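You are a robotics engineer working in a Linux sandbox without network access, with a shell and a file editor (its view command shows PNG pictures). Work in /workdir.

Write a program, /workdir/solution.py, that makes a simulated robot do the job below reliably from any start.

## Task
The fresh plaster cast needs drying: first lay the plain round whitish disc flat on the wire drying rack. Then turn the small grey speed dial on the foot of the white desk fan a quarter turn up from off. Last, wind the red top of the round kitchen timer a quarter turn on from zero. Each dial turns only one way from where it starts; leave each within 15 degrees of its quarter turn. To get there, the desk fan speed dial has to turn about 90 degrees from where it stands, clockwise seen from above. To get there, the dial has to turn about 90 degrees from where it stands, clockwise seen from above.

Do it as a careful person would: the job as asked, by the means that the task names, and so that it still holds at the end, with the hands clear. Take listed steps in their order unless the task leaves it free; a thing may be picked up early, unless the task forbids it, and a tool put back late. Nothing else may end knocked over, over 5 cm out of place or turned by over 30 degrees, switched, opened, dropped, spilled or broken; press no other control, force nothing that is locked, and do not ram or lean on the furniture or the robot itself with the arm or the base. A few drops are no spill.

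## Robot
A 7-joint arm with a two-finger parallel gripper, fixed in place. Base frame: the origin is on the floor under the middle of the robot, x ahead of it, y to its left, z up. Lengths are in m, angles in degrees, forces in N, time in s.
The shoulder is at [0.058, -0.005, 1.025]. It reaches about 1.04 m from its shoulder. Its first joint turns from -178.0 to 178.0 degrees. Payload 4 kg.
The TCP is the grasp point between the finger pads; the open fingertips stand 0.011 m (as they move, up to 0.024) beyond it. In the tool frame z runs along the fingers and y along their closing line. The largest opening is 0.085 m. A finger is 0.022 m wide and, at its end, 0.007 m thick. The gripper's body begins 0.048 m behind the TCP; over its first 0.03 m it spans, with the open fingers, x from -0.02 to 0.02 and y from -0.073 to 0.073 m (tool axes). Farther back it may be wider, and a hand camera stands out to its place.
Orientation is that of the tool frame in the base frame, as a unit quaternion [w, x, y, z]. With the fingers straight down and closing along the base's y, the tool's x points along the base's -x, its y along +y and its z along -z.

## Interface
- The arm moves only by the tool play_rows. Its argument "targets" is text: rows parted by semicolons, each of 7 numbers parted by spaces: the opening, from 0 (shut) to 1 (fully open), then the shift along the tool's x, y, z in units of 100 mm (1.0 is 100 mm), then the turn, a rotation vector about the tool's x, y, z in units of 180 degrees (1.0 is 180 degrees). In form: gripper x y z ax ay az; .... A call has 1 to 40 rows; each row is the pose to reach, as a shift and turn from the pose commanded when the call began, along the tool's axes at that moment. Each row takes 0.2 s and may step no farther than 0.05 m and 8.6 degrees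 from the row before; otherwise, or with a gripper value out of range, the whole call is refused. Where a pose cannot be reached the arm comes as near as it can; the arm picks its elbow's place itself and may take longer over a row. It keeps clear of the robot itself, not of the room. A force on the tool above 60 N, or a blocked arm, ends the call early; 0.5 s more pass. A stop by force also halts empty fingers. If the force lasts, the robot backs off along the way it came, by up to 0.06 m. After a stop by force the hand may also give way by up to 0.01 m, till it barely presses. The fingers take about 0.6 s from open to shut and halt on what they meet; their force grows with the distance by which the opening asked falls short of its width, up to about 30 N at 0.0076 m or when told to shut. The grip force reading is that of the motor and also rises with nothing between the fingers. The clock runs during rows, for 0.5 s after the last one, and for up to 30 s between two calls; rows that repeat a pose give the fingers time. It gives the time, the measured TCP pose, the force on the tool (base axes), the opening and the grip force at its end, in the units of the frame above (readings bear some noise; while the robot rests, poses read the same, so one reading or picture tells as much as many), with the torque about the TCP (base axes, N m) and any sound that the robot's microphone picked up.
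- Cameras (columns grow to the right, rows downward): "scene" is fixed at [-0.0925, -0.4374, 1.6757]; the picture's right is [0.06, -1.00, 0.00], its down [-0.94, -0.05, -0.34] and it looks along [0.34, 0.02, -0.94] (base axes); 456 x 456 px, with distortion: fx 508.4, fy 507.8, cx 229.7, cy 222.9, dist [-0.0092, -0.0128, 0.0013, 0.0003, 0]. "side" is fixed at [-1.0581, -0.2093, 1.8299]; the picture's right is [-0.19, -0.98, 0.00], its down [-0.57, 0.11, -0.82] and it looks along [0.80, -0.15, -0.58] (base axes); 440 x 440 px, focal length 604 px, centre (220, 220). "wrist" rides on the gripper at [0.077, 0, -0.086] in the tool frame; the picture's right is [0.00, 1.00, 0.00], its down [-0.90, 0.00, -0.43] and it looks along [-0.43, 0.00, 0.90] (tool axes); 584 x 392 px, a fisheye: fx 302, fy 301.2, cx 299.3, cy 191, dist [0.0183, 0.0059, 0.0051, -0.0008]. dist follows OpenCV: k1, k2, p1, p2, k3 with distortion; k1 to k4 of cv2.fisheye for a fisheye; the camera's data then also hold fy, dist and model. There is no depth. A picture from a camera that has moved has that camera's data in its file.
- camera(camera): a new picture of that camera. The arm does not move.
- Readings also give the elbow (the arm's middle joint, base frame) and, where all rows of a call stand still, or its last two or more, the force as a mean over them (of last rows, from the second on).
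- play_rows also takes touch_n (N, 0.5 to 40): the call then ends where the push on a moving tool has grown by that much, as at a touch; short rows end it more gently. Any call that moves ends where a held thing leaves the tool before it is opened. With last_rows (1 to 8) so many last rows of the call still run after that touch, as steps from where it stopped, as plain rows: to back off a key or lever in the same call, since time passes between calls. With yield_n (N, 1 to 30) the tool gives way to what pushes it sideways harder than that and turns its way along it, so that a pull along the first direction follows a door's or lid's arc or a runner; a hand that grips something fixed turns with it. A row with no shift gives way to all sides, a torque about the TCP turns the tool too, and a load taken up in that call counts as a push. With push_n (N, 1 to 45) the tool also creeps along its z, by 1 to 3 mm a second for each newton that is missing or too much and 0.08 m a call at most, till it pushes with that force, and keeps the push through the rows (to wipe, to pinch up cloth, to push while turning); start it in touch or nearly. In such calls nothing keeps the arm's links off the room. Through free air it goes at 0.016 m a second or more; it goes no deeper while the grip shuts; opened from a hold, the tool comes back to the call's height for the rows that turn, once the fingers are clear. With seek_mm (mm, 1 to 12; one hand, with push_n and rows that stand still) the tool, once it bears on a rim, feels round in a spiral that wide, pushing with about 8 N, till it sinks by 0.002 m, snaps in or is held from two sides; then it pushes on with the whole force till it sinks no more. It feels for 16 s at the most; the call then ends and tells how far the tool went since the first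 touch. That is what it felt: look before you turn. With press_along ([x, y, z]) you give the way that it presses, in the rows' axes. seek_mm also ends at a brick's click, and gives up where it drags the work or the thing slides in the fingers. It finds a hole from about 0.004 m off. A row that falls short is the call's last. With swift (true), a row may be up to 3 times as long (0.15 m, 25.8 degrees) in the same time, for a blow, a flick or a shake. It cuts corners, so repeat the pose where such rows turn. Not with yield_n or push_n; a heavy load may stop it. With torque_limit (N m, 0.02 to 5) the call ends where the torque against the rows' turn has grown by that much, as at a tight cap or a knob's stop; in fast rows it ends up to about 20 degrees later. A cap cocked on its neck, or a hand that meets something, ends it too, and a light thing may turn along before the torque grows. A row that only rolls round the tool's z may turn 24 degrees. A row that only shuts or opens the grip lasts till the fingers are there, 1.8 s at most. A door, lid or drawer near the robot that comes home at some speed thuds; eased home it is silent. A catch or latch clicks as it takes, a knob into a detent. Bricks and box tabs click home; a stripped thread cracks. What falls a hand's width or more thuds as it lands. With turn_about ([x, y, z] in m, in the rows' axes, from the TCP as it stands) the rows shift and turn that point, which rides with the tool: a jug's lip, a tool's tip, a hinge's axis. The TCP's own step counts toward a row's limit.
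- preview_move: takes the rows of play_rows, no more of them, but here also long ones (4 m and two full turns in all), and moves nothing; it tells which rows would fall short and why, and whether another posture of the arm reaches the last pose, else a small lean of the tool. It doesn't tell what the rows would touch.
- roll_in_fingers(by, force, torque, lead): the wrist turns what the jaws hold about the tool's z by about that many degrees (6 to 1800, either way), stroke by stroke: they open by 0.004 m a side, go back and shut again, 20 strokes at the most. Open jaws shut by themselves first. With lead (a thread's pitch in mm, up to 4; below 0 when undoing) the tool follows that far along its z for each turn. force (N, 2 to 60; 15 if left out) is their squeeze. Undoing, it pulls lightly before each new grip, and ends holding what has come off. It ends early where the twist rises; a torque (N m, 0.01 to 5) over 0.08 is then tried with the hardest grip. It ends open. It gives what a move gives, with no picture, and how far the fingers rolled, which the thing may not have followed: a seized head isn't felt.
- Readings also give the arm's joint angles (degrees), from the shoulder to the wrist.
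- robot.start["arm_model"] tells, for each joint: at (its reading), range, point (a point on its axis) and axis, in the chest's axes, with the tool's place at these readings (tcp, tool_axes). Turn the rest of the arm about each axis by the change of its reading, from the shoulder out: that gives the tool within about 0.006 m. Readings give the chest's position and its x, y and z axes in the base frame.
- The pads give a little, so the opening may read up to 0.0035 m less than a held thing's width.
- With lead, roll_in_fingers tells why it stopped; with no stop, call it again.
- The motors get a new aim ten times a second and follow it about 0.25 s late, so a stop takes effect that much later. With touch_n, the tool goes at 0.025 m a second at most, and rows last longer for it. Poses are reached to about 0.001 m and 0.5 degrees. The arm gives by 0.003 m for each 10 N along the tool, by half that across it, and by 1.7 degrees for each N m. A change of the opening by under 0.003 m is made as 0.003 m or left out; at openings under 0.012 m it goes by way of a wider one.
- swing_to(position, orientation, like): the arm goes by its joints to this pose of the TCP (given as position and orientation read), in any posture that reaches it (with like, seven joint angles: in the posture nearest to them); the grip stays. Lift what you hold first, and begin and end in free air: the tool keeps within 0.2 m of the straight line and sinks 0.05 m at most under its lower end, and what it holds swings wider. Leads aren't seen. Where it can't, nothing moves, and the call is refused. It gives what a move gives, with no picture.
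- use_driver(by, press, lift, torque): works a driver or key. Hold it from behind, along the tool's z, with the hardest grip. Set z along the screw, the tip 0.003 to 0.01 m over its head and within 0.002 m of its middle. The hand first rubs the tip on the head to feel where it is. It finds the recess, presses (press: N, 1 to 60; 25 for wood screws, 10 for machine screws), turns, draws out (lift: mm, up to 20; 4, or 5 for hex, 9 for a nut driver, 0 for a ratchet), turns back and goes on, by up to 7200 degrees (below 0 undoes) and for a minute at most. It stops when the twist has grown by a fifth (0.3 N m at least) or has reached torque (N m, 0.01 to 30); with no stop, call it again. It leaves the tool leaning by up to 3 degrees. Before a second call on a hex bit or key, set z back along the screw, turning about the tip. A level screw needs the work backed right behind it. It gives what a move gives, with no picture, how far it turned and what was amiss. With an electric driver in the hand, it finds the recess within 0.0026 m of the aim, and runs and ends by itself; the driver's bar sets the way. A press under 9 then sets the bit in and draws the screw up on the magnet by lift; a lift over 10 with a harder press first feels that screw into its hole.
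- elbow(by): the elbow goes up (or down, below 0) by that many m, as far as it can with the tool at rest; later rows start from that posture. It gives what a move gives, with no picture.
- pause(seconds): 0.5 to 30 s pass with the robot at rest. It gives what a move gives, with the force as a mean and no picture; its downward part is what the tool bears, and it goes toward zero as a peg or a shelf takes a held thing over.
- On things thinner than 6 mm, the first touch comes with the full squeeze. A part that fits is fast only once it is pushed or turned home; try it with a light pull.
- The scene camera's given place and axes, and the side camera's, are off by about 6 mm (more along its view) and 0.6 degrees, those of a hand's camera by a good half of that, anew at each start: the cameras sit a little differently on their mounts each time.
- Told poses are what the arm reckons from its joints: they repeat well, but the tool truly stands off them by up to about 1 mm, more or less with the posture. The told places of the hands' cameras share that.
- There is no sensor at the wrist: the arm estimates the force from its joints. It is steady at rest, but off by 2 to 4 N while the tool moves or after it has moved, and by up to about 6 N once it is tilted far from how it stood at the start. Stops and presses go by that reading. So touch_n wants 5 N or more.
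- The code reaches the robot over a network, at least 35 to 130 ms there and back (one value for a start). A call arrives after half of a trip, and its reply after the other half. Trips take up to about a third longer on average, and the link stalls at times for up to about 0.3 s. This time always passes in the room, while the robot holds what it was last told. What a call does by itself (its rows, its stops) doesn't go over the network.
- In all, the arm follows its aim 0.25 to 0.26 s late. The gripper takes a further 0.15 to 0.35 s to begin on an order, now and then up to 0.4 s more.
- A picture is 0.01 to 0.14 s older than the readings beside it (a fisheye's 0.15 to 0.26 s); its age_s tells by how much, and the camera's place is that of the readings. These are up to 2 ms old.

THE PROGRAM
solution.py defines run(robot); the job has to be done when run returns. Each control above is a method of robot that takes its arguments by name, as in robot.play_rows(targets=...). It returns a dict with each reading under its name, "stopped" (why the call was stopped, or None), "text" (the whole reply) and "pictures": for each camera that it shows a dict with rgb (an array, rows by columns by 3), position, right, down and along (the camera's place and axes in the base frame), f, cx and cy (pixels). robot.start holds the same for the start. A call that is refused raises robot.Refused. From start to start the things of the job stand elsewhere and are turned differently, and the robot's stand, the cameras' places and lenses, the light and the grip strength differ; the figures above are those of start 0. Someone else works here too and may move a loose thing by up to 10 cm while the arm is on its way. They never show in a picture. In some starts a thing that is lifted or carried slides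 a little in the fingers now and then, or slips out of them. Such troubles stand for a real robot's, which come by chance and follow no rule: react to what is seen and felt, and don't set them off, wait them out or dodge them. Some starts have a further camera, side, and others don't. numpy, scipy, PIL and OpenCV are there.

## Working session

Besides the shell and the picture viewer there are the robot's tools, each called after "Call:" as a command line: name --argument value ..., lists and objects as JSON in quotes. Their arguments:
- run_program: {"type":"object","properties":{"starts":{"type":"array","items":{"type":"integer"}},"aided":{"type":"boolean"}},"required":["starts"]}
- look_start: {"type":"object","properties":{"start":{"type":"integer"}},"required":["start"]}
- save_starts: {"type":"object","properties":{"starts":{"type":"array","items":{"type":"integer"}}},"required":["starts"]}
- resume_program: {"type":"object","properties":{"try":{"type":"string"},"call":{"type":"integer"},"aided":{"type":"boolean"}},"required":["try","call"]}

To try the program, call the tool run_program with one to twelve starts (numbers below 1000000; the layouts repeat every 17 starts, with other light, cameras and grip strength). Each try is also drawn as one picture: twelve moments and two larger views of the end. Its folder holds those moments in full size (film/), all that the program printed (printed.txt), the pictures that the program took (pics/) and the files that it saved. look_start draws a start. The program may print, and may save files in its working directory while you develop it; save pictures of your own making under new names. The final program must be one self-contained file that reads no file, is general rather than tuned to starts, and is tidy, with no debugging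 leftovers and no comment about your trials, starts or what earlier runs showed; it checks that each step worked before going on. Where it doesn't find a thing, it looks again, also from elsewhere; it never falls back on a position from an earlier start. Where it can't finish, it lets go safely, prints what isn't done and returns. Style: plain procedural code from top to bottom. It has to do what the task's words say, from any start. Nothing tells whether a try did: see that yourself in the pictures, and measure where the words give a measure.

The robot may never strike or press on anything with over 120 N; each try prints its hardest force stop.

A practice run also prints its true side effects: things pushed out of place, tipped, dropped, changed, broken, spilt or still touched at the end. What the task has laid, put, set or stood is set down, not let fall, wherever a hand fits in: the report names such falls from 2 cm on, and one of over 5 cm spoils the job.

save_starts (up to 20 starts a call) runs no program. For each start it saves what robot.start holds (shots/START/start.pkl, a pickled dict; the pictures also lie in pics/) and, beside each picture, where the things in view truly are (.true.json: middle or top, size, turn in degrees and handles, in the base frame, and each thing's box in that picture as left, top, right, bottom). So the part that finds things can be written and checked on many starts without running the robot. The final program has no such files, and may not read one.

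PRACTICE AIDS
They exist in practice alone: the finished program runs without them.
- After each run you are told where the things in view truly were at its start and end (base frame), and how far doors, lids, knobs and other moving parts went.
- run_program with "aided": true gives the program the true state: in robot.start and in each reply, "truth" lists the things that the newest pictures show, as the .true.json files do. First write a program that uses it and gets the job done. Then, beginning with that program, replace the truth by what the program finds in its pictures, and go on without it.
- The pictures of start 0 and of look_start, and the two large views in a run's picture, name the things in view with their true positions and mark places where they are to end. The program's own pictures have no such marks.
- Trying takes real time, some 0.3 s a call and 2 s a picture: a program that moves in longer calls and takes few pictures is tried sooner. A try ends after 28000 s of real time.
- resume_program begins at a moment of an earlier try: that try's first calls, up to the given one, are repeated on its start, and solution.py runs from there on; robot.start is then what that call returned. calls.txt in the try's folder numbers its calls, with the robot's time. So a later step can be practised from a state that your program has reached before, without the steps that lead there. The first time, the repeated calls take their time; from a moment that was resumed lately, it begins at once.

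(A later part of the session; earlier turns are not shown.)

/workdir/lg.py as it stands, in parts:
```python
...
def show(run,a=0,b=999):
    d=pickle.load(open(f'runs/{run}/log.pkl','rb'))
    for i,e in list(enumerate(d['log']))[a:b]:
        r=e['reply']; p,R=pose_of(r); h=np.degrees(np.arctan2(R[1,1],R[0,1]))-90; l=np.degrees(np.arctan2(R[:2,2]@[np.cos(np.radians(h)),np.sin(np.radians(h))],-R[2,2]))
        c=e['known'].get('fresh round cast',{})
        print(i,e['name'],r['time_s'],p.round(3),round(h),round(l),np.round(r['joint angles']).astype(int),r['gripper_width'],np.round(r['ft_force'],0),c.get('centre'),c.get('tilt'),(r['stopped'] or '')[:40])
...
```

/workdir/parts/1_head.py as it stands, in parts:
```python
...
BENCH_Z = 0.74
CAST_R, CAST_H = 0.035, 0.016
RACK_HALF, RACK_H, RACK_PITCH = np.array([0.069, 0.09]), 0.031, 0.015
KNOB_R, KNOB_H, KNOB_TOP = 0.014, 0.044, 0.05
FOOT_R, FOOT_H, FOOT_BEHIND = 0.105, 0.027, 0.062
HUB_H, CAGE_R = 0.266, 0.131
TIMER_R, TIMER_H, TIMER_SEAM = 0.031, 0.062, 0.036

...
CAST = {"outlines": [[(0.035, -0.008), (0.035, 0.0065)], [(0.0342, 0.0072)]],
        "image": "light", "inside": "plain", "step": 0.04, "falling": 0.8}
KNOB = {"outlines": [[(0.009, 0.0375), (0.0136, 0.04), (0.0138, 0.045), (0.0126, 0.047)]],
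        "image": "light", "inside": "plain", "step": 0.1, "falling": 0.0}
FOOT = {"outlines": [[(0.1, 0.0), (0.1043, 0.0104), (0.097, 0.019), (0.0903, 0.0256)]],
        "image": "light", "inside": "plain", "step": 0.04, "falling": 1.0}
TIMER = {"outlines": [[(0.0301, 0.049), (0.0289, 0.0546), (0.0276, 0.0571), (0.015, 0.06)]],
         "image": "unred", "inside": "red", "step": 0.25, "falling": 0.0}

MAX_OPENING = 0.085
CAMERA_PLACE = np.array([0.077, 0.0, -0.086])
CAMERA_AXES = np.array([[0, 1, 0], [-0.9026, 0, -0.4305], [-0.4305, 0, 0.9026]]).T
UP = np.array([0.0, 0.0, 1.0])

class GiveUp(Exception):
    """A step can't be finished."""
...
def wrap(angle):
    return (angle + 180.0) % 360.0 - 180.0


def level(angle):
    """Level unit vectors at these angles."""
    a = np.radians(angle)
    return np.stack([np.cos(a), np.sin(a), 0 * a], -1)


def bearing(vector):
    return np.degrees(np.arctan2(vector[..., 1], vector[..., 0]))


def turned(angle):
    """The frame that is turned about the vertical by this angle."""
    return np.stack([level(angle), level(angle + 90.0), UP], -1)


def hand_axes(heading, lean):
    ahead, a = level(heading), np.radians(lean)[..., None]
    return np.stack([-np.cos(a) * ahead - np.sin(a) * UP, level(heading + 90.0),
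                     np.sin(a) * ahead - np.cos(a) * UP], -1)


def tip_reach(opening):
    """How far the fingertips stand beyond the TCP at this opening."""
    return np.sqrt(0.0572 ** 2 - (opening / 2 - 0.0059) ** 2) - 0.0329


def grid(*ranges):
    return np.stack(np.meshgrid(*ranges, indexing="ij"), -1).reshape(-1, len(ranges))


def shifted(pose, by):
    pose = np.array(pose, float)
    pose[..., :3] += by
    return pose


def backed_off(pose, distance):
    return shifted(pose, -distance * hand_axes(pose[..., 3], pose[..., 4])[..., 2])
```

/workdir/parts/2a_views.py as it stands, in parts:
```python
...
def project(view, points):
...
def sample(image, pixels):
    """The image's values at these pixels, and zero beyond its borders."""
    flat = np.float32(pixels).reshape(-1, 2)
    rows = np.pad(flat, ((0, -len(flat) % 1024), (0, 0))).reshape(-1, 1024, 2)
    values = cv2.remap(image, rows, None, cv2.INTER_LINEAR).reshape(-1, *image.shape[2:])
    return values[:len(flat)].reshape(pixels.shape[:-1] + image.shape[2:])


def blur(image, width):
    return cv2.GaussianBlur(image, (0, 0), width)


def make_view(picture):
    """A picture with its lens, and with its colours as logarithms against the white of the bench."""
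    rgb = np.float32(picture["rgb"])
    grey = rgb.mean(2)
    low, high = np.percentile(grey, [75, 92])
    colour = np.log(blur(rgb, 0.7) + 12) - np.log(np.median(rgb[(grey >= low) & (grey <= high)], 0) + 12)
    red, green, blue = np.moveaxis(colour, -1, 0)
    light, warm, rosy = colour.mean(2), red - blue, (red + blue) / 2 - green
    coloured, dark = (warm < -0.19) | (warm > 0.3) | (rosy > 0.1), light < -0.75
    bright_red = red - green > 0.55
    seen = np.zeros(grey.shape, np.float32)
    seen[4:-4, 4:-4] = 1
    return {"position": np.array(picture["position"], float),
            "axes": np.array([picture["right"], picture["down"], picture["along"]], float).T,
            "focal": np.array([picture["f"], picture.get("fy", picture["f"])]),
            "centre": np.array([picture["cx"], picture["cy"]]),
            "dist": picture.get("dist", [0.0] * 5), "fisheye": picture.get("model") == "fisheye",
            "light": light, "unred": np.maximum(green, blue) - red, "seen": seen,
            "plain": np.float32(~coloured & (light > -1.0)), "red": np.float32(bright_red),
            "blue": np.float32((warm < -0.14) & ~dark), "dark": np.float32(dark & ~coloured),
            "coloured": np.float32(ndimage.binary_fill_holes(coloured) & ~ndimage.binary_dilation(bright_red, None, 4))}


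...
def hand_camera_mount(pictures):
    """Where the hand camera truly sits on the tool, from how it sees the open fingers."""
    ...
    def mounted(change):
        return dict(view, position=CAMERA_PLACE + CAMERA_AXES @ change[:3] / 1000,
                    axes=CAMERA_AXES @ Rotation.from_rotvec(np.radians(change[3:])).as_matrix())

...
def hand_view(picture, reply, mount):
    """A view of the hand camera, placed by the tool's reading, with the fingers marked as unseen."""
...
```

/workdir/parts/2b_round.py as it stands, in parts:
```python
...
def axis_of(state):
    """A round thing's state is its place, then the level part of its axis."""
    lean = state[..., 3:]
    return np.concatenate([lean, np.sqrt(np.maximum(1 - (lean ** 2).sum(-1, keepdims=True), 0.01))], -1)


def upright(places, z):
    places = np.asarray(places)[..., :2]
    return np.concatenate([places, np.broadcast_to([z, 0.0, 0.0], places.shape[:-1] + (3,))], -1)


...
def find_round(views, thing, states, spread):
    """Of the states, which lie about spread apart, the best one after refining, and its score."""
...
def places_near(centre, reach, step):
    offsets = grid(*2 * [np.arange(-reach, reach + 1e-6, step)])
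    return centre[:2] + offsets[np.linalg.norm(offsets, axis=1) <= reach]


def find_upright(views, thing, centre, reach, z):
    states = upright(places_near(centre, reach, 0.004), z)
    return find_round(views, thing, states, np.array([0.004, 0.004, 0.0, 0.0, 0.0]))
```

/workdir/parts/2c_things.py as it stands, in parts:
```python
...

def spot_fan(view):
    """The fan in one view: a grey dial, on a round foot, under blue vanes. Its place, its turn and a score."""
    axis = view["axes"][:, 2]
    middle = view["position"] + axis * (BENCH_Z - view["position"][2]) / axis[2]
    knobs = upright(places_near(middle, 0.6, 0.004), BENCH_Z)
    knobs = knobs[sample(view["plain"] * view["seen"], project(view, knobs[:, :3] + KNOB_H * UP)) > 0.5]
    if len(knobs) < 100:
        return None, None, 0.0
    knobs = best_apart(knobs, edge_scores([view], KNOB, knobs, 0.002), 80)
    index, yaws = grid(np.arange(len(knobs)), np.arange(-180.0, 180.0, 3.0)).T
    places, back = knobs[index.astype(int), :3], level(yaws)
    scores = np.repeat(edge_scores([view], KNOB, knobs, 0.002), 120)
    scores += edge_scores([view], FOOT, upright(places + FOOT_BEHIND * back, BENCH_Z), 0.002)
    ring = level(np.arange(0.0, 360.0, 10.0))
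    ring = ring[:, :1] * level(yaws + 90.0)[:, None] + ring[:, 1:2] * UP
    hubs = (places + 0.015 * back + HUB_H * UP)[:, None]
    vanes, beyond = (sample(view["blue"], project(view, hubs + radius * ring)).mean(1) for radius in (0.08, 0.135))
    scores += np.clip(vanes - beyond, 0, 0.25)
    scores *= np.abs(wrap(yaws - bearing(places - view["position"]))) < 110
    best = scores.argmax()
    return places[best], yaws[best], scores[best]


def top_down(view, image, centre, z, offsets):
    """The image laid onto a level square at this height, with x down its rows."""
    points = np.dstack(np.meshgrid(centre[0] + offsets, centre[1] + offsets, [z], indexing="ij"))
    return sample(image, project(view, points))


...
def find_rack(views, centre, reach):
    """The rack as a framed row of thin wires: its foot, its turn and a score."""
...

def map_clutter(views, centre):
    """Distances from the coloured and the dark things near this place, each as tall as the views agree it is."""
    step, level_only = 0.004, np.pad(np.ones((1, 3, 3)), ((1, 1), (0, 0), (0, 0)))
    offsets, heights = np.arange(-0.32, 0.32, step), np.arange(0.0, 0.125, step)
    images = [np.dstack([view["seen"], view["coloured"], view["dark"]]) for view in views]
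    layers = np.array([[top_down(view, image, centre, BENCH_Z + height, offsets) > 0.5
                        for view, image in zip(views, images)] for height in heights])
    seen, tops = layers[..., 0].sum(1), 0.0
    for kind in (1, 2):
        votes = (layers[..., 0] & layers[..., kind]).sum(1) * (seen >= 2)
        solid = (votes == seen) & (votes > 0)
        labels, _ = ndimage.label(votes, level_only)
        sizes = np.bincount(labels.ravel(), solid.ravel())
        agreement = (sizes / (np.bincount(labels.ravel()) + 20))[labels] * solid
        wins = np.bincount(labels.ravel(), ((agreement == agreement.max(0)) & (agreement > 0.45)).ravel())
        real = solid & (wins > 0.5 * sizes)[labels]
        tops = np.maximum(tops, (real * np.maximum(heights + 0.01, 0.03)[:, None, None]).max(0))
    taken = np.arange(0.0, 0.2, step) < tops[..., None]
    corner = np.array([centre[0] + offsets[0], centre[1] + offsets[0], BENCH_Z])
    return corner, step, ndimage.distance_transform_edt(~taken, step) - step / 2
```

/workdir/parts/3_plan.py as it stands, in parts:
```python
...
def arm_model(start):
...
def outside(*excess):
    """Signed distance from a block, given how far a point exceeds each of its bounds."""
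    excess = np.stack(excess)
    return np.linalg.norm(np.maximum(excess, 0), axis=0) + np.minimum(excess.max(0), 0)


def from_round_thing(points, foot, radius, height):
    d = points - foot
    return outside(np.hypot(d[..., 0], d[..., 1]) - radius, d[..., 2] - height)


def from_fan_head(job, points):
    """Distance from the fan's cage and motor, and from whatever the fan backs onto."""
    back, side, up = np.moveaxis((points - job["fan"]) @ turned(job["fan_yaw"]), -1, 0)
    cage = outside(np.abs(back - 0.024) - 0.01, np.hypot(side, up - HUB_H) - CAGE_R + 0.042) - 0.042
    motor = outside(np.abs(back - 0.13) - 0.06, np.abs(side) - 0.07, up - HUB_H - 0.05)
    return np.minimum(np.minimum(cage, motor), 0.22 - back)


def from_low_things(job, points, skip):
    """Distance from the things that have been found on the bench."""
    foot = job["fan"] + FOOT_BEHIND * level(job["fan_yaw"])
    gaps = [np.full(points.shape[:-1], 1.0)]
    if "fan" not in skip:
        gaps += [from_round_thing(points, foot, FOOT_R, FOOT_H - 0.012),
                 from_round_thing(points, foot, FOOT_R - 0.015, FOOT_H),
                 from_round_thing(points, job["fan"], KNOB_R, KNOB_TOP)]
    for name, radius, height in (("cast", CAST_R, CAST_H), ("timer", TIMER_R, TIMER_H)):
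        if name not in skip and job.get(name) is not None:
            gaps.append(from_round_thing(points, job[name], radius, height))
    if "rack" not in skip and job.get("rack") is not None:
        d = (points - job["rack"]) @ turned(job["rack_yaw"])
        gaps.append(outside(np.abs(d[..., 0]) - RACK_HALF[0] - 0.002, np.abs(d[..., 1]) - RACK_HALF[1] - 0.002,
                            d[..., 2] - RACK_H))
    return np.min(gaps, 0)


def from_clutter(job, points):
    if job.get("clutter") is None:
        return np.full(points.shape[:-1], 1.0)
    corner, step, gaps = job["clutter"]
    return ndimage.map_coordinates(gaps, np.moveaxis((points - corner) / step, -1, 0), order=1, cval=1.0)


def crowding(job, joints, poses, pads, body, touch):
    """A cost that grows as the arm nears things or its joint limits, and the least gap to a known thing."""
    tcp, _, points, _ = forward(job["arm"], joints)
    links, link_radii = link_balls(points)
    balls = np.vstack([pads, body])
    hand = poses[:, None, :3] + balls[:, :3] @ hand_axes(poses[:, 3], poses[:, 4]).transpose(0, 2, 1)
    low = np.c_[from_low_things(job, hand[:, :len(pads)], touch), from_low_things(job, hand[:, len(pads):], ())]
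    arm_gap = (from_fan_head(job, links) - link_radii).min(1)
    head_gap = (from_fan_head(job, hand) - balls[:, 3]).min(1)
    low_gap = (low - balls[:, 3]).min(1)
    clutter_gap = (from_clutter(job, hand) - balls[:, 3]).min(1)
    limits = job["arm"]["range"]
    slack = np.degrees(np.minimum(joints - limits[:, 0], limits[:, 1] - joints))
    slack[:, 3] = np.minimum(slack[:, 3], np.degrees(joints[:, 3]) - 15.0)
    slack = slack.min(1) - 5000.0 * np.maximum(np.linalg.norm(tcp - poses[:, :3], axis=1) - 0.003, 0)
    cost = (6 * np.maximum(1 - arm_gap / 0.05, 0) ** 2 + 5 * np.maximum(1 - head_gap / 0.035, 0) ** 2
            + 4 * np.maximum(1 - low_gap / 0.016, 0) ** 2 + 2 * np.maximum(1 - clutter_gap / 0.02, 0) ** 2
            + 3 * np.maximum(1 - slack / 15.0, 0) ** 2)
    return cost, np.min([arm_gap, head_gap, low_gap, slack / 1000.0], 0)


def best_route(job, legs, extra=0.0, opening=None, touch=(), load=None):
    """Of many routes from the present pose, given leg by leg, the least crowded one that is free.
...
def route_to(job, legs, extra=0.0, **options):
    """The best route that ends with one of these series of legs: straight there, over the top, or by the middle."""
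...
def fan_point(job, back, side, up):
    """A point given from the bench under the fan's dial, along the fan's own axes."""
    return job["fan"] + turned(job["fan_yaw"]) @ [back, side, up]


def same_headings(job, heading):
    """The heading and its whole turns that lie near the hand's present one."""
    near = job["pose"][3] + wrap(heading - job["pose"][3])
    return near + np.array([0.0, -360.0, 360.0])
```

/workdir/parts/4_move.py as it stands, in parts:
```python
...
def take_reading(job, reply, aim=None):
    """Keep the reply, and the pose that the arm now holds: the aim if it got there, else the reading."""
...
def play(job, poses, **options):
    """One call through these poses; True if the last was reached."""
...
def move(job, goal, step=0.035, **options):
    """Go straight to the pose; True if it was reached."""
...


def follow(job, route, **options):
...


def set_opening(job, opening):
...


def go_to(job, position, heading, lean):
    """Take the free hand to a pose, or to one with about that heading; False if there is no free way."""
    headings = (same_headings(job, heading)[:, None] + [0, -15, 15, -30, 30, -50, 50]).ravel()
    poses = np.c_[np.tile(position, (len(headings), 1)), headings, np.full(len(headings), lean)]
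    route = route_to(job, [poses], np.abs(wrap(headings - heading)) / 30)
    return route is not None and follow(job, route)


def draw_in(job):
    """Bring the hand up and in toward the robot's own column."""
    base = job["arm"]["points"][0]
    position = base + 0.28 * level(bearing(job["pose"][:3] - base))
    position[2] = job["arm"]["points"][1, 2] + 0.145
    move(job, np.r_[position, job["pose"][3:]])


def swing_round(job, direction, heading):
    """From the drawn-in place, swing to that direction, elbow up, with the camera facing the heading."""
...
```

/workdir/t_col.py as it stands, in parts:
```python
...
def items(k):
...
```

View /workdir/view/a.png

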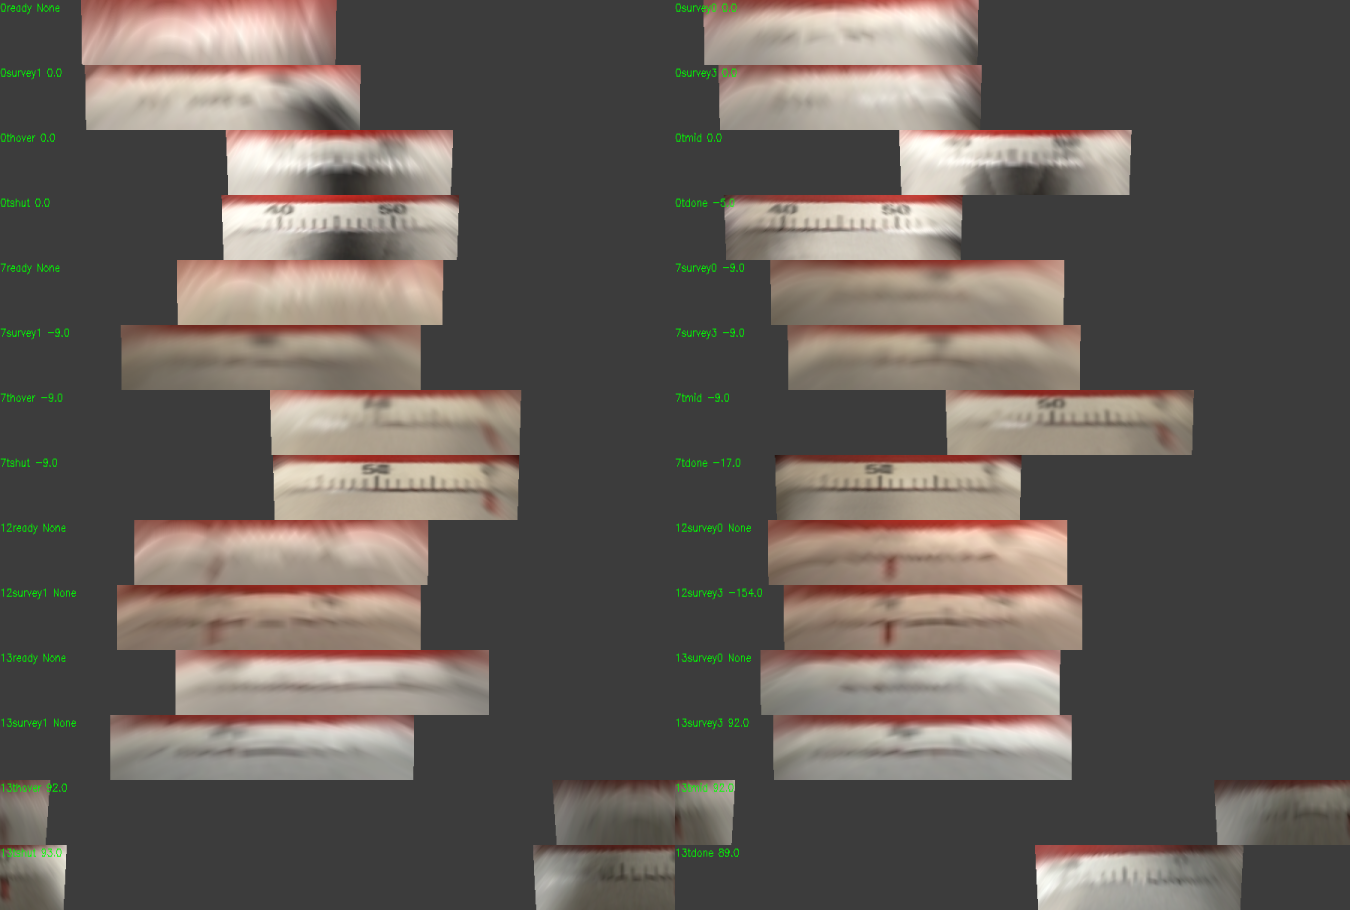

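```bash
cd /workdir; mkdir -p old; mv parts/5_aided.py old/; python - <<'E'
s=open('parts/2c_things.py').read()
s=s[:s.index("def map_clutter")]+'''def find_cast(views, centre, reach):
    """The cast lying flat on the bench or the rack, or propped on something: its state and a score."""
    found = [find_upright(views, CAST, centre, reach, BENCH_Z + under + CAST_H / 2) for under in (0.0, RACK_H)]
    flat = max(found, key=lambda entry: entry[1])
    tilt, way = np.vstack([[0.0, 0.0], grid(np.radians([12, 24, 36, 48]), np.arange(0.0, 360.0, 30.0))]).T
    height = np.where(tilt > 0, CAST_R * np.sin(tilt) + CAST_H / 2 * np.cos(tilt), 0.028)
    propped = np.c_[np.zeros((len(tilt), 2)), BENCH_Z + height, np.sin(tilt)[:, None] * level(way)[:, :2]]
    near = places_near(flat[0], 0.02, 0.005) if flat[1] > CAST["clear"] else places_near(centre, 0.11, 0.005)
    states = (upright(near, 0.0)[:, None] + propped).reshape(-1, 5)
    state, score = find_round(views, CAST, states, np.array([0.004, 0.004, 0.004, 0.12, 0.12]))
    return (state, score) if score > flat[1] + 0.05 else flat


def map_clutter(job, views):
    """Enter the coloured and the dark things in the map of heights, each as tall as the views agree it is."""
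    level_only, heights = np.pad(np.ones((1, 3, 3)), ((1, 1), (0, 0), (0, 0))), np.arange(0.0, 0.125, MAP_STEP)
    images = [np.dstack([view["seen"], view["coloured"], view["dark"]]) for view in views]
    layers = np.array([[top_down(view, image, job["map_middle"], BENCH_Z + height, MAP_OFFSETS) > 0.5
                        for view, image in zip(views, images)] for height in heights])
    seen = layers[..., 0].sum(1)
    tops = np.where((seen >= 2).all(0), 0.0, job["tops"])
    for kind in (1, 2):
        votes = (layers[..., 0] & layers[..., kind]).sum(1) * (seen >= 2)
        solid = (votes == seen) & (votes > 0)
        labels, _ = ndimage.label(votes, level_only)
        sizes = np.bincount(labels.ravel(), solid.ravel())
        agreement = (sizes / (np.bincount(labels.ravel()) + 20))[labels] * solid
        wins = np.bincount(labels.ravel(), ((agreement == agreement.max(0)) & (agreement > 0.45)).ravel())
        for number in np.flatnonzero(wins > 0.5 * sizes):
            cells = np.argwhere(solid & (labels == number))
            shape = cv2.fillConvexPoly(np.zeros(tops.shape), cv2.convexHull(np.int32(cells[:, :0:-1])), 1.0)
            tops = np.maximum(tops, shape * max(heights[cells[0, 0]] + 0.01, 0.03))
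    job["tops"] = tops
    job["clutter"] = ndimage.distance_transform_edt(np.arange(0.0, 0.2, MAP_STEP) >= tops[..., None], MAP_STEP)


def pointer_bearing(view, knob):
    """The way that the white pointer on the fan's dial points, and how clearly it shows."""
    angles = np.arange(-180.0, 180.0)
    line = knob + KNOB_TOP * UP + np.linspace(0.005, 0.011, 7)[:, None, None] * level(angles)
    left, middle, right = (sample(view["light"], project(view, line + side * level(angles + 90.0)))
                           for side in (-0.0025, 0.0, 0.0025))
    ridge = ndimage.gaussian_filter1d((middle - np.maximum(left, right)).mean(0), 3, mode="wrap")
    return angles[ridge.argmax()], ridge.max()


def timer_wall(view, image, timer, heights, angles):
    """The image along the timer's wall at these heights and bearings, zero where it can't be seen."""
    points = timer + TIMER_R * level(angles) + heights[:, None, None] * UP
    sight = view["position"] - points
    facing = (sight * level(angles)).sum(-1) > 0.15 * np.linalg.norm(sight, axis=-1)
    return sample(image * view["seen"], project(view, points)) * facing


def scale_turn(before, after, timer, guess):
    """How far clockwise the timer's printed scale turned between two views, and how well they match."""
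    middle, strips = bearing(before["position"] - timer), []
    for view, turn in ((before, 0.0), (after, guess)):
        angles = middle - turn + np.arange(-60.0, 60.1, 0.5)
        strips.append(timer_wall(view, blur(view["light"], 2.0) - view["light"], timer, np.arange(0.036, 0.048, 0.0005), angles))
    match = cv2.matchTemplate(np.float32(strips[1]), np.float32(strips[0][:, 50:-50]), cv2.TM_CCOEFF_NORMED)[0]
    return guess - 0.5 * (match.argmax() - 50), match.max()


def mark_bearing(view, timer):
    """The way that the red mark on the timer's body points, or None if this view doesn't show it."""
    angles = np.arange(-180.0, 180.0)
    left, middle, right = (timer_wall(view, 1 - view["unred"], timer, np.arange(0.025, 0.032, 0.001), angles + side)
                           for side in (-9.0, 0.0, 9.0))
    ridge = ((middle - np.maximum(left, right)) * (np.minimum(left, right) > 0.7)).mean(0)
    return angles[ridge.argmax()] if ridge.max() > 0.08 else None
'''
open('parts/2c_things.py','w').write(s)

s=open('parts/2a_views.py').read()
s=s.replace('np.float32(dark & ~coloured)','np.float32(dark & ~bright_red)')
open('parts/2a_views.py','w').write(s)

s=open('parts/1_head.py').read()
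s=s.replace('"step": 0.04, "falling": 0.8}','"step": 0.04, "falling": 0.8, "clear": 0.37}').replace('"step": 0.1, "falling": 0.0}','"step": 0.1, "falling": 0.0, "clear": 0.25}').replace('"step": 0.04, "falling": 1.0}','"step": 0.04, "falling": 1.0, "clear": 0.28}').replace('"step": 0.25, "falling": 0.0}','"step": 0.25, "falling": 0.0, "clear": 0.25}')
s=s.replace("0.014, 0.044, 0.05","0.014, 0.044, 0.048").replace("TIMER_R, TIMER_H, TIMER_SEAM = 0.031, 0.062, 0.036","TIMER_R, TIMER_H, TIMER_GRIP = 0.031, 0.062, 0.046")
s=s.replace("UP = np.array","MAP_STEP = 0.004\nMAP_OFFSETS = np.arange(-0.44, 0.44, MAP_STEP)\nUP = np.array")
open('parts/1_head.py','w').write(s)

s=open('parts/3_plan.py').read()
a=s.index("def from_low_things"); b=s.index("def crowding")
s=s[:a]+'''def from_low_things(job, points, skip):
    """Distance from the bench and from the things that have been found on it."""
    foot = job["fan"] + FOOT_BEHIND * level(job["fan_yaw"])
    gaps = [np.full(points.shape[:-1], 1.0) if "bench" in skip else points[..., 2] - BENCH_Z]
    if "fan" not in skip:
        gaps += [from_round_thing(points, foot, FOOT_R, FOOT_H - 0.012),
                 from_round_thing(points, foot, FOOT_R - 0.015, FOOT_H),
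                 from_round_thing(points, job["fan"], KNOB_R, KNOB_TOP)]
    if "cast" not in skip and job["cast"] is not None:
        rise = CAST_H / 2 + CAST_R * np.linalg.norm(job["cast"][3:])
        gaps.append(from_round_thing(points, job["cast"][:3], CAST_R, rise))
    if "timer" not in skip and job["timer"] is not None:
        gaps.append(from_round_thing(points, job["timer"][:3], TIMER_R, TIMER_H))
    if "rack" not in skip and job["rack"] is not None:
        back, side, up = np.moveaxis((points - job["rack"]) @ turned(job["rack_yaw"]), -1, 0)
        gaps.append(outside(np.abs(back) - RACK_HALF[0] - 0.003, np.abs(side) - RACK_HALF[1] - 0.003, up - RACK_H))
    return np.min(gaps, 0)


def from_clutter(job, points):
    if job["clutter"] is None:
        return np.full(points.shape[:-1], 1.0)
    cells = (points - job["map_middle"] - [MAP_OFFSETS[0], MAP_OFFSETS[0], 0.0]) / MAP_STEP
    return ndimage.map_coordinates(job["clutter"], np.moveaxis(cells, -1, 0), order=1, cval=1.0) - MAP_STEP / 2


'''+s[b:]
s=s.replace("np.min([arm_gap, head_gap, low_gap, slack / 1000.0], 0)","np.min([arm_gap, head_gap, low_gap, clutter_gap + 0.002, slack / 1000.0], 0)")
s=s.replace("+ 2 * np.maximum(1 - clutter_gap / 0.02, 0) ** 2","+ 4 * np.maximum(1 - clutter_gap / 0.02, 0) ** 2")
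s=s[:s.index("def same_headings")]+'''def headings_round(job, step):
    """Headings up to nearly a whole turn either way from the hand's present one."""
    return job["pose"][3] + np.arange(-330.0, 331.0, step)
'''
open('parts/3_plan.py','w').write(s)

s=open('parts/4_move.py').read()
s=s.replace("< 0.008\n","< 0.02\n")
a=s.index("def go_to"); b=s.index("def draw_in")
s=s[:a]+s[b:]
s+='''

# ---------------------------------------------------------------- looking

def look(job):
    """A view of the hand camera at rest. The first few with open fingers also tell how the camera is mounted."""
    job["reply"] = job["robot"].pause(seconds=0.5)
    picture = job["robot"].camera(camera="wrist")["pictures"]["wrist"]
    if len(job["finger_pictures"]) < 5 and job["reply"]["gripper_width"] > MAX_OPENING - 0.001:
        job["finger_pictures"].append(picture)
        job["mount"] = hand_camera_mount(job["finger_pictures"])
    return hand_view(picture, job["reply"], job["mount"])


def look_at(job, target, distances, slants, heading=None, unlike=()):
    """Look at a place with a free line of sight, facing about this heading, and not from where these views were."""
    headings, slants, distances = grid(headings_round(job, 15.0), slants, distances).T
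    eyes = target - distances[:, None] * hand_axes(headings, slants)[..., 2]
    leans = slants - 14.0
    poses = np.c_[eyes - hand_axes(headings, leans) @ CAMERA_PLACE, headings, leans]
    sight = target + (eyes - target)[:, None] * np.linspace(0.2, 1.0, 12)[:, None]
    extra = 8 * np.maximum(1 - np.minimum(from_fan_head(job, sight), from_clutter(job, sight)).min(1) / 0.04, 0)
    if heading is not None:
        extra += np.abs(wrap(headings - heading)) / 20
    for view in unlike:
        extra += 8 * np.maximum(1 - np.linalg.norm(eyes - view["position"], axis=1) / (0.7 * distances), 0)
    route = route_to(job, [poses], extra)
    if route is not None:
        follow(job, route)
    return look(job)


def survey(job, target):
    """Three views of a place from different sides, which also bring the map of heights up to date."""
    views = []
    for _ in range(3):
        views.append(look_at(job, np.r_[target[:2], BENCH_Z + 0.03], [0.27, 0.35], [16.0, 30.0, 44.0], unlike=views))
    map_clutter(job, views)
    return views


def places_to_search(job, likely):
    """Where to look for a thing: where it likely is, then all about the fan's front."""
    spots = [fan_point(job, back, side, 0.0) for back, side in ((-0.08, -0.2), (-0.25, -0.15), (-0.2, 0.1), (-0.25, -0.35))]
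    return ([] if likely is None else [likely]) + spots
'''
open('parts/4_move.py','w').write(s)
E
cat > parts/5_job.py <<'E'


# ---------------------------------------------------------------- getting one's bearings

def fit_fan(job, views):
    """Place the fan by its dial and its foot; False if they aren't where they were thought to be."""
    knob, knob_score = find_upright(views, KNOB, job["fan"], 0.04, BENCH_Z)
    foot, foot_score = find_upright(views, FOOT, knob[:3] + FOOT_BEHIND * level(job["fan_yaw"]), 0.03, BENCH_Z)
    behind = foot[:3] - knob[:3]
    if knob_score < KNOB["clear"] or foot_score < FOOT["clear"] or abs(np.linalg.norm(behind) - FOOT_BEHIND) > 0.012:
        return False
    job["fan"], job["fan_yaw"] = knob[:3], bearing(behind)
    return True


def find_fan(job):
    """Find the fan from afar, then go and see it from the front. Returns the views taken last."""
    base = job["arm"]["points"][0]
    middle = bearing(aim_of(make_view(job["robot"].start["pictures"]["scene"])) - base)
    for turn in (None, 0.0, -35.0, 35.0, -70.0):
        draw_in(job)
        views = []
        if turn is not None:
            swing_round(job, middle + turn, middle + turn + 70.0)
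            views.append(look(job))
        scene = make_view(job["robot"].camera(camera="scene")["pictures"]["scene"])
        place, yaw, score = max(map(spot_fan, views + [scene]), key=lambda found: found[2])
        if score < 0.85:
            continue
        job["fan"], job["fan_yaw"] = place, yaw
        swing_round(job, bearing(fan_point(job, -0.22, 0.0, 0.0) - base), yaw)
        look(job)
        front = look_at(job, fan_point(job, -0.08, -0.03, 0.03), [0.38], [22.0, 30.0], yaw - 10.0)
        if fit_fan(job, [front]):
            job["map_middle"] = fan_point(job, -0.15, -0.1, 0.0)
            return front, scene
    raise GiveUp("the fan wasn't found")


def take_stock(job):
    """Find the fan and the rack, and note where the cast and the timer seem to be."""
    front, scene = find_fan(job)
    for name, thing, z in (("cast", CAST, BENCH_Z + CAST_H / 2), ("timer", TIMER, BENCH_Z)):
        state, score = max((find_upright([view], thing, job["map_middle"], 0.4, z) for view in (front, scene)),
                           key=lambda found: found[1])
        job[name] = state if score > thing["clear"] else None
    views = [front]
    for spot in [None] + places_to_search(job, job["map_middle"]):
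        views = views if spot is None else survey(job, spot)
        place, yaw, score = find_rack(views, job["map_middle"] if spot is None else spot, 0.25)
        if score > 0.25:
            job["rack"], job["rack_yaw"] = place, yaw
            return
    raise GiveUp("the drying rack wasn't found")


def update_rack(job, views):
    place, yaw, score = find_rack(views, job["rack"], 0.11)
    if score > 0.25:
        job["rack"], job["rack_yaw"] = place, yaw


def update_timer(job, views, centre, reach):
    state, score = find_upright(views, TIMER, centre, reach, BENCH_Z)
    if score > TIMER["clear"]:
        job["timer"] = state
    return score > TIMER["clear"]


def locate_cast(job):
    for spot in places_to_search(job, job["cast"]):
        views = survey(job, spot)
        update_timer(job, views, spot, 0.3)
        update_rack(job, views)
        state, score = find_cast(views, spot, 0.25)
        if score > CAST["clear"]:
            job["cast"] = state
            return
    raise GiveUp("the cast wasn't found")


def locate_timer(job):
    for spot in places_to_search(job, job["timer"]):
        views = survey(job, spot)
        if update_timer(job, views, spot, 0.25):
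            return views
    raise GiveUp("the timer wasn't found")


# ---------------------------------------------------------------- reaching for things

def grip_poses(centre, headings, leans, along, across=0.0):
    """Poses that have the centre this far along the fingers, and this far across them toward the camera."""
    axes = hand_axes(headings, leans)
    return np.c_[centre - along * axes[..., 2] - np.reshape(across, (-1, 1)) * axes[..., 0], headings, leans]


def dislike(job, headings, leans):
    """An extra cost for grips like those that have met with something."""
    return sum(6.0 * np.exp(-(wrap(headings - heading) / 25) ** 2 - ((leans - lean) / 15) ** 2)
               for heading, lean in job["blocked"])


def close_in(job, name, thing, route):
    """Follow a route to its last pose, a grip, watching the thing on the way.

    Returns "there", "moved" (it was seen elsewhere), "lost" or "blocked". Short of the grip, the hand is left clear.
    """
    if not follow(job, route[:-1]):
        return "blocked"
    grip, planned = route[-1], job[name]
    for distance in (0.035, 0.0, None):
        states = job[name] + upright(places_near(np.zeros(2), 0.13 if distance is not None else 0.02, 0.004), 0.0)
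        state, score = find_round([look(job)], thing, states, np.array([0.004, 0.004, 0.0, 0.0, 0.0]))
        outcome = "lost" if score < thing["clear"] else "moved" if np.linalg.norm(state - planned) > 0.007 else "there"
        if outcome != "lost":
            job[name] = state
        if outcome == "there" and distance is not None:
            if not move(job, backed_off(shifted(grip, (state - planned)[:3]), distance), 0.005, touch_n=9):
                job["blocked"].append(grip[3:])
                outcome = "blocked"
        if outcome != "there":
            move(job, route[-2])
            break
    return outcome


# ---------------------------------------------------------------- the cast

def lean_along(state, headings):
    """The leans at which the fingers point along the cast's axis."""
    axis = axis_of(state)
    return -np.degrees(np.arctan2(level(headings) @ axis, axis[2]))


def route_to_cast(job):
    """A route to a grip on the cast's rim, with the fingertips just short of its underside."""
    headings, leans = grid(headings_round(job, 10.0), np.arange(-50.0, 41.0, 10.0)).T
    axis, askew = axis_of(job["cast"]), leans - lean_along(job["cast"], headings)
    twist, slant = np.abs(level(headings + 90.0) @ axis), np.sin(np.radians(askew))
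    rise = 0.0025 + np.abs(slant) * (0.011 - 0.008 * np.abs(slant)) - CAST_H / 2
    grips = grip_poses(job["cast"][:3] + rise[:, None] * axis, headings, leans, tip_reach(2 * CAST_R), 0.008 * slant)
    extra = (askew / 35) ** 2 + 8 * twist + dislike(job, headings, leans)
    fit = (twist < 0.25) & (askew > -55) & (askew < 45)
    touch = ("cast", "bench") + (("rack",) if job["cast"][2] > BENCH_Z + CAST_H else ())
    return route_to(job, [backed_off(grips[fit], 0.09), grips[fit]], extra[fit], touch=touch)


def holds(job, width):
    return abs(job["reply"]["gripper_width"] - width) < 0.005


def see_held_cast(job, was):
    """Where the cast now sits in the fingers, given its state at an earlier pose of the hand."""
    state, pose = was
    turn = hand_axes(job["pose"][3], job["pose"][4]) @ hand_axes(pose[3], pose[4]).T
    guess = np.r_[job["pose"][:3] + turn @ (state[:3] - pose[:3]), (turn @ axis_of(state))[:2]]
    spread = np.array([0.003, 0.003, 0.003, 0.1, 0.1])
    states = guess + 1.3 * spread * np.random.default_rng(0).standard_normal((6000, 5))
    seen, score = find_round([look(job)], CAST, states, spread)
    return (seen if score > CAST["clear"] else guess), job["pose"]


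def levelled(held, place, headings, changes=0.0):
    """Poses that hold the cast's middle at this place, level but for these changes of lean."""
    state, pose = held
    leans = pose[4] - lean_along(state, pose[3]) + changes + 0 * headings
    offset = (state[:3] - pose[:3]) @ hand_axes(pose[3], pose[4])
    return np.c_[place - hand_axes(headings, leans) @ offset, headings, leans]


def carry_cast(job):
    """Lift the gripped cast, carry it low to the rack and lower it onto the wires, for as long as it stays held."""
    state, pose = job["cast"], job["pose"]
    over = BENCH_Z + RACK_H + CAST_H / 2 + 0.015
    lift = max(over + CAST_R * np.linalg.norm(state[3:]) - state[2], 0.012)
    job["cast"] = None
    if move(job, shifted(pose, lift * UP), 0.015) and holds(job, 2 * CAST_R):
        held = see_held_cast(job, (state, pose))
        side = level(job["rack_yaw"] + 90.0)
        goal = np.r_[(job["rack"] + 0.02 * side * np.sign(side @ level(job["fan_yaw"] + 90.0)))[:2], over]
        headings, changes, aside, up = grid(headings_round(job, 15.0), [-15.0, 0.0, 15.0], [-0.08, -0.04, 0.0, 0.04, 0.08],
                                            [0.0, 0.03]).T
        ends = shifted(levelled(held, goal, headings, changes), 0.0006 * np.abs(changes)[:, None] * UP)
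        bends = shifted((job["pose"] + ends) / 2, aside[:, None] * level(bearing(goal - held[0][:3]) + 90.0) + up[:, None] * UP)
        axes = hand_axes(job["pose"][3], job["pose"][4])
        rim = 0.027 * np.cross(axis_of(held[0]), level(np.arange(0.0, 360.0, 30.0)))
        load = np.c_[(held[0][:3] + rim - job["pose"][:3]) @ axes, np.full(12, 0.008)]
        route = best_route(job, [bends, ends], np.abs(changes) / 5 + 100 * up, touch=("rack",), load=load)
        if route is not None and follow(job, route, step=0.025) and holds(job, 2 * CAST_R):
            held = see_held_cast(job, held)
            if route[-1, 4] == levelled(held, goal, route[-1:, 3])[0, 4]:
                pass
            lower = held[0][2] - (over - 0.015)
            move(job, shifted(job["pose"], -(lower + 0.004) * UP), 0.002, touch_n=6)
            return
    set_down(job)


def set_down(job):
    """Lower whatever the hand still holds till it rests on something."""
    if holds(job, 2 * CAST_R):
        move(job, shifted(job["pose"], (BENCH_Z + 0.01 - job["pose"][2]) * UP), 0.002, touch_n=6)


def let_go(job, distance=0.09):
    set_opening(job, MAX_OPENING)
    move(job, backed_off(job["pose"], distance))


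def lies_on_rack(job):
    state = job["cast"]
    within = np.abs((state[:3] - job["rack"]) @ turned(job["rack_yaw"]))[:2] < RACK_HALF - CAST_R + 0.005
    return within.all() and abs(state[2] - BENCH_Z - RACK_H - CAST_H / 2) < 0.007 and np.linalg.norm(state[3:]) < 0.1


def lay_cast(job):
    outcome = "lost"
    for _ in range(12):
        if outcome != "moved":
            locate_cast(job)
            if lies_on_rack(job):
                return
        route = route_to_cast(job)
        if route is None and outcome != "moved":
            raise GiveUp("there is no free way to the cast")
        outcome = "lost" if route is None else close_in(job, "cast", CAST, route)
        if outcome == "there":
            set_opening(job, 0.0)
            if holds(job, 2 * CAST_R):
                carry_cast(job)
            job["cast"] = upright(job["pose"], BENCH_Z + RACK_H)
            let_go(job)
    raise GiveUp("the cast doesn't stay on the rack")


# ---------------------------------------------------------------- the dials

def route_to_dial(job, centre, angle, strokes, leans, along, touch):
    """A route to a grip on a dial from which the hand can sweep its share of the angle, and that share."""
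    headings, leans = grid(headings_round(job, 5.0), leans).T
    for count in strokes:
        sweep = [grip_poses(centre, headings - share * angle / count, leans, along) for share in np.linspace(0, 1, 5)]
        extra = np.abs(leans) / 40 + dislike(job, headings, leans)
        route = route_to(job, [backed_off(sweep[0], 0.07)] + sweep, extra, touch=touch)
        if route is not None:
            return route[:4], count
    return None, 0


def sweep_about(job, centre, angle):
    """Turn the hand clockwise about the vertical through the centre; True if it got all the way."""
    turns = np.linspace(0.0, angle, int(abs(angle) / 4.5) + 2)[1:]
    places = [centre + turned(-turn) @ (job["pose"][:3] - centre) for turn in turns]
    return play(job, np.c_[places, job["pose"][3] - turns, np.full(len(turns), job["pose"][4])])


def read_fan_dial(job):
    """Look at the fan's dial from close by: the way its pointer points."""
    views = []
    for _ in range(3):
        views.append(look_at(job, job["fan"] + KNOB_H * UP, [0.17, 0.2], [44.0, 52.0], job["fan_yaw"], views))
        knob, score = find_upright(views[-1:], KNOB, job["fan"], 0.02, BENCH_Z)
        pointer, clearness = pointer_bearing(views[-1], knob[:3])
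        if score > KNOB["clear"] and clearness > 0.03:
            job["fan"] = knob[:3]
            return pointer
    raise GiveUp("the pointer of the fan's dial can't be read")


def turn_fan_dial(job):
    job["blocked"] = []
    off, missing = read_fan_dial(job), 90.0
    for _ in range(4):
        centre = job["fan"] + KNOB_H * UP
        set_opening(job, 0.05)
        least = int(np.ceil(abs(missing) / 31))
        route, strokes = route_to_dial(job, centre, missing, (least, least + 2), [45.0, 47.0, 49.0], 0.015, ("fan",))
        if route is None:
            raise GiveUp("there is no free way to the fan's dial")
        if follow(job, route[:-1]) and move(job, route[-1], 0.005, touch_n=9):
            for stroke in range(strokes):
                set_opening(job, 0.0)
                went = holds(job, 2 * KNOB_R) and sweep_about(job, centre, missing / strokes)
                set_opening(job, 0.05)
                if not (went and sweep_about(job, centre, -missing / strokes)):
                    break
        else:
            job["blocked"].append(route[-1, 3:])
        move(job, backed_off(job["pose"], 0.06))
        set_opening(job, MAX_OPENING)
        missing = 90.0 - wrap(off - read_fan_dial(job))
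        if abs(missing) < 9.0:
            return
    raise GiveUp("the fan's dial doesn't come to its quarter turn")


def press_down(job, force):
    """Lean on what the hand grips, so that it can't turn on the bench; how far the aim was lowered."""
    free, depth = job["reply"]["ft_force"][2], 0.0
    while job["reply"]["ft_force"][2] - free < force and depth < 0.014 and move(job, shifted(job["pose"], -0.003 * UP)):
        depth += 0.003
    return depth


def wind_stroke(job, angle):
    """Grip the timer's top where the open fingers stand and turn it: how far its scale was seen to go."""
    timer, start = job["timer"][:3], job["pose"]
    set_opening(job, 0.0)
    if not holds(job, 2 * TIMER_R):
        return 0.0
    press_down(job, 14.0)
    before = look(job)
    sweep_about(job, timer, angle)
    swept = start[3] - job["pose"][3]
    seen, match = scale_turn(before, look(job), timer, swept)
    move(job, np.r_[job["pose"][:2], start[2], job["pose"][3:]])
    return seen if match > 0.5 else swept


def wind_timer(job):
    job["blocked"] = []
    missing, outcome = 92.0, "lost"
    for _ in range(10):
        if outcome != "moved":
            locate_timer(job)
        centre = job["timer"][:3] + TIMER_GRIP * UP
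        route, strokes = route_to_dial(job, centre, missing, (1, 2, 3), np.arange(-40.0, 41.0, 10.0), 0.012, ("timer",))
        if route is None and outcome != "moved":
            raise GiveUp("there is no free way to the timer")
        outcome = "lost" if route is None else close_in(job, "timer", TIMER, route)
        if outcome == "there":
            share = missing / strokes
            for stroke in range(strokes):
                turn = wind_stroke(job, share)
                missing -= turn
                set_opening(job, MAX_OPENING)
                if stroke == strokes - 1 or abs(turn - share) > 8.0 or not sweep_about(job, job["timer"][:3], -share):
                    break
            let_go(job, 0.07)
            if abs(missing) < 7.0:
                return
    raise GiveUp("the timer doesn't come to its quarter turn")


# ---------------------------------------------------------------- the job

def run(robot):
    job = {"robot": robot, "arm": arm_model(robot.start), "pose": np.zeros(5), "opening": MAX_OPENING,
           "finger_pictures": [robot.start["pictures"]["wrist"]], "mount": (CAMERA_PLACE, CAMERA_AXES),
           "fan": None, "rack": None, "cast": None, "timer": None, "clutter": None, "tops": 0.0, "blocked": []}
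    take_reading(job, robot.start)
    to_do = ["lay the cast on the rack", "turn the fan's dial", "wind the timer"]
    try:
        take_stock(job)
        for step in (lay_cast, turn_fan_dial, wind_timer):
            step(job)
            to_do.pop(0)
        look_at(job, job["cast"][:3], [0.3], [16.0, 30.0])
    except (GiveUp, robot.Refused) as reason:
        print(f"Stopped: {reason}. Not done: {', '.join(to_do)}.")
        if job["opening"] < MAX_OPENING:
            set_down(job)
            let_go(job)
E
python - <<'E'
s=open('/workdir/parts/2c_things.py').read()
s=s.replace('''    axis = view["axes"][:, 2]
    middle = view["position"] + axis * (BENCH_Z - view["position"][2]) / axis[2]
    knobs = upright(places_near(middle, 0.6, 0.004), BENCH_Z)''','''    knobs = upright(places_near(aim_of(view), 0.6, 0.004), BENCH_Z)''')
s=s.replace('''def spot_fan(view):''','''def aim_of(view):
    """The place on the bench in the middle of a view."""
    axis = view["axes"][:, 2]
    return view["position"] + axis * (BENCH_Z - view["position"][2]) / axis[2]


def spot_fan(view):''')
open('/workdir/parts/2c_things.py','w').write(s)
E
cat > shim.py <<'E'


# ---- development shim
import pickle, time
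_D={'log':[],'T':{},'ev':[],'name':'stock'}
class _Rob:
    def __init__(s,r): s.r=r; s.start=r.start; s.Refused=r.Refused; s.last=r.start
    def __getattr__(s,n):
        f=getattr(s.r,n)
        def g(**k):
            out=f(**k)
            for t in out.get('truth') or []: _D['T'][t['name']+('_top' if 'top' in t else '')]=t
            if n=='camera':
                import inspect
                fs=[x.function for x in inspect.stack()[1:6] if x.function not in('look','look_at','w','g')]
                _D['log'].append(dict(name=fs[0],cam=k['camera'],pic=out['pictures'][k['camera']],reply={a:b for a,b in s.last.items() if a not in('truth','pictures','text')},known=dict(_D['T'])))
            else:
                s.last=out
                if out.get('stopped') and 'touch' not in out['stopped'][:60]: _ev('STOP',out['stopped'][:70],out['ft_force'])
                elif np.linalg.norm(out['ft_force'])>11: _ev('force',np.round(out['ft_force']))
            return out
        return g
def _ev(*a):
    with np.printoptions(precision=3,suppress=True,linewidth=200):
        _D['ev'].append('%3d %5.1f '%(len(_D['log'])-1,_D['rob'].last['time_s'])+' '.join(('%.3f'%x if isinstance(x,(float,np.floating)) else str(x)) for x in a))
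def _wrap(name,show):
    f=globals()[name]
    def w(*a,**k):
        t=time.time(); out=f(*a,**k); _ev(name,*show(a,out),'(%.1fs)'%(time.time()-t)); return out
    globals()[name]=w
_n={id(CAST):'CAST',id(KNOB):'KNOB',id(FOOT):'FOOT',id(TIMER):'TIMER'}
_key={'CAST':'fresh round cast','KNOB':'desk fan speed dial','FOOT':'desk fan','TIMER':'dial'}
def _err(n,st):
    t=_D['T'].get(_key[n])
    return ('err',((st[:3]-t['centre'])*1000).round(1)[:3 if n=='CAST' else 2],'tilt %.0f/%s'%(np.degrees(np.arcsin(min(1,np.linalg.norm(st[3:])))),t.get('tilt')) if n=='CAST' else '') if t else (st,)
_wrap('find_round',lambda a,o:(_n[id(a[1])],len(a[0]),o[1],*_err(_n[id(a[1])],o[0])))
_wrap('spot_fan',lambda a,o:o); _wrap('find_rack',lambda a,o:o); _wrap('best_route',lambda a,o:(None if o is None else o[-1],))
_wrap('close_in',lambda a,o:(o,)); _wrap('pointer_bearing',lambda a,o:(*o,_D['T'].get('desk fan speed dial',{}).get('now')))
_wrap('scale_turn',lambda a,o:(*o,_D['T'].get('dial',{}).get('now'),_D['T'].get('kitchen timer',{}).get('yaw'))); _wrap('press_down',lambda a,o:(o,a[0]['reply']['ft_force']))
_wrap('set_opening',lambda a,o:(o,)); _wrap('lies_on_rack',lambda a,o:(o,))
_mc=map_clutter
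def map_clutter(job,views):
    _mc(job,views); _D.setdefault('maps',[]).append((len(_D['log']),job['map_middle'],np.float16(job['tops'])))
_run=run
def run(robot):
    _D['rob']=_Rob(robot)
    for t in robot.start.get('truth') or []: _D['T'][t['name']+('_top' if 'top' in t else '')]=t
    try: _run(_D['rob'])
    finally:
        open('ev.txt','w').write('\n'.join(_D['ev'])+'\n')
        pickle.dump(dict(log=_D['log'],start=robot.start,maps=_D.get('maps')),open('log.pkl','wb'))
E
cat > mk.sh <<'E'
cd /workdir; cat parts/*.py > solution.py; [ "$1" = dev ] && cat shim.py >> solution.py; python -m py_compile solution.py && wc -l solution.py; python -m pyflakes solution.py 2>/dev/null | head
E
sh mk.sh dev
```

```text
1161 solution.py
```

Call:
run_program --starts '[9]' --aided true

```text
start 9: the program ran to its end; ended at 54 s after 37 calls; force stops 0; side effects: none; picture: runs/012_start9/film.png
truly, at the start (base frame, m): fresh round cast middle [0.205, -0.755, 0.748], turned 91.0 degrees; drying rack top [0.095, -0.485, 0.771], turned 0.0 degrees; desk fan speed dial middle [0.243, -0.535, 0.781], turned to 0.0 degrees (shut 0.0, open 120.0); dial middle [-0.014, -0.68, 0.788], turned to 0.0 degrees (shut 0.0, open 355.0); desk fan vanes middle [0.258, -0.535, 1.006], turned to -0.0 degrees (shut 0.0, open 360.0); desk fan head middle [0.33, -0.535, 1.006], turned to 0.0 degrees (shut 0.0, open 25.0); drying rack middle [0.095, -0.484, 0.756], turned 0.0 degrees; alginate jar lid middle [-0.1, -0.455, 0.842], turned 0.0 degrees; desk fan middle [0.305, -0.535, 0.876], turned 0.0 degrees; alginate jar middle [-0.1, -0.455, 0.792], turned 0.0 degrees; powder spoon middle [-0.065, -0.575, 0.749], turned 4.0 degrees; plaster jar lid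 middle [-0.215, -0.455, 0.842], turned 0.0 degrees; kitchen timer middle [-0.014, -0.68, 0.757], turned 0.0 degrees; square mould middle [0.055, -0.71, 0.755], turned 8.0 degrees; desk fan plug middle [0.476, -0.65, 0.9], turned -90.0 degrees; mixing stick middle [-0.206, -0.562, 0.811], turned 0.0 degrees
truly, at the end (base frame, m): fresh round cast middle [0.267, -0.763, 0.748], turned 97.0 degrees; drying rack top [0.095, -0.485, 0.771], turned 0.0 degrees; desk fan speed dial middle [0.243, -0.535, 0.781], turned to 0.0 degrees (shut 0.0, open 120.0); dial middle [-0.014, -0.68, 0.788], turned to 0.0 degrees (shut 0.0, open 355.0); vibrator plate middle [0.25, -0.885, 0.827], slid to -0.0 (shut 0.0, open 0.003); desk fan vanes middle [0.258, -0.535, 1.006], turned to -0.0 degrees (shut 0.0, open 360.0); vibrating table middle [0.25, -0.885, 0.776], turned 0.0 degrees; square mould middle [0.055, -0.71, 0.755], turned 8.0 degrees; desk fan head middle [0.33, -0.535, 1.006], turned to 0.0 degrees (shut 0.0, open 25.0); round mould middle [0.045, -0.82, 0.755], turned 0.0 degrees; desk fan middle [0.305, -0.535, 0.876], turned 0.0 degrees; kitchen timer middle [-0.014, -0.68, 0.757], turned 0.0 degrees; desk fan plug middle [0.476, -0.65, 0.9], turned -90.0 degrees; vibrating table plug middle [0.476, -0.865, 0.9], turned -90.0 degrees; vibrating table cord middle [0.425, -0.86, 0.776]; drying rack middle [0.095, -0.484, 0.756], turned 0.0 degrees
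truly, parts that move: desk fan speed dial turns from 0 (shut) to 120 (open) degrees: 0 at the start, 0 to 0 on the way, 0 at the end; dial turns from 0 (shut) to 355 (open) degrees: 0 at the start, 0 to 0 on the way, 0 at the end; desk fan vanes turns from 0 (shut) to 360 (open) degrees: -0 at the start, -0 to -0 on the way, -0 at the end; desk fan head turns from 0 (shut) to 25 (open) degrees: 0 at the start, 0 to 0 on the way, 0 at the end; vibrator plate slides from 0 (shut) to 3 (open) mm: -0 at the start, -0 to -0 on the way, -0 at the end; kitchen scale tare button slides from 0 (shut) to 2 (open) mm: -0 at the start, -0 to -0 on the way, -0 at the end
Stopped: there is no free way to the cast. Not done: lay the cast on the rack, turn the fan's dial, wind the timer.
```

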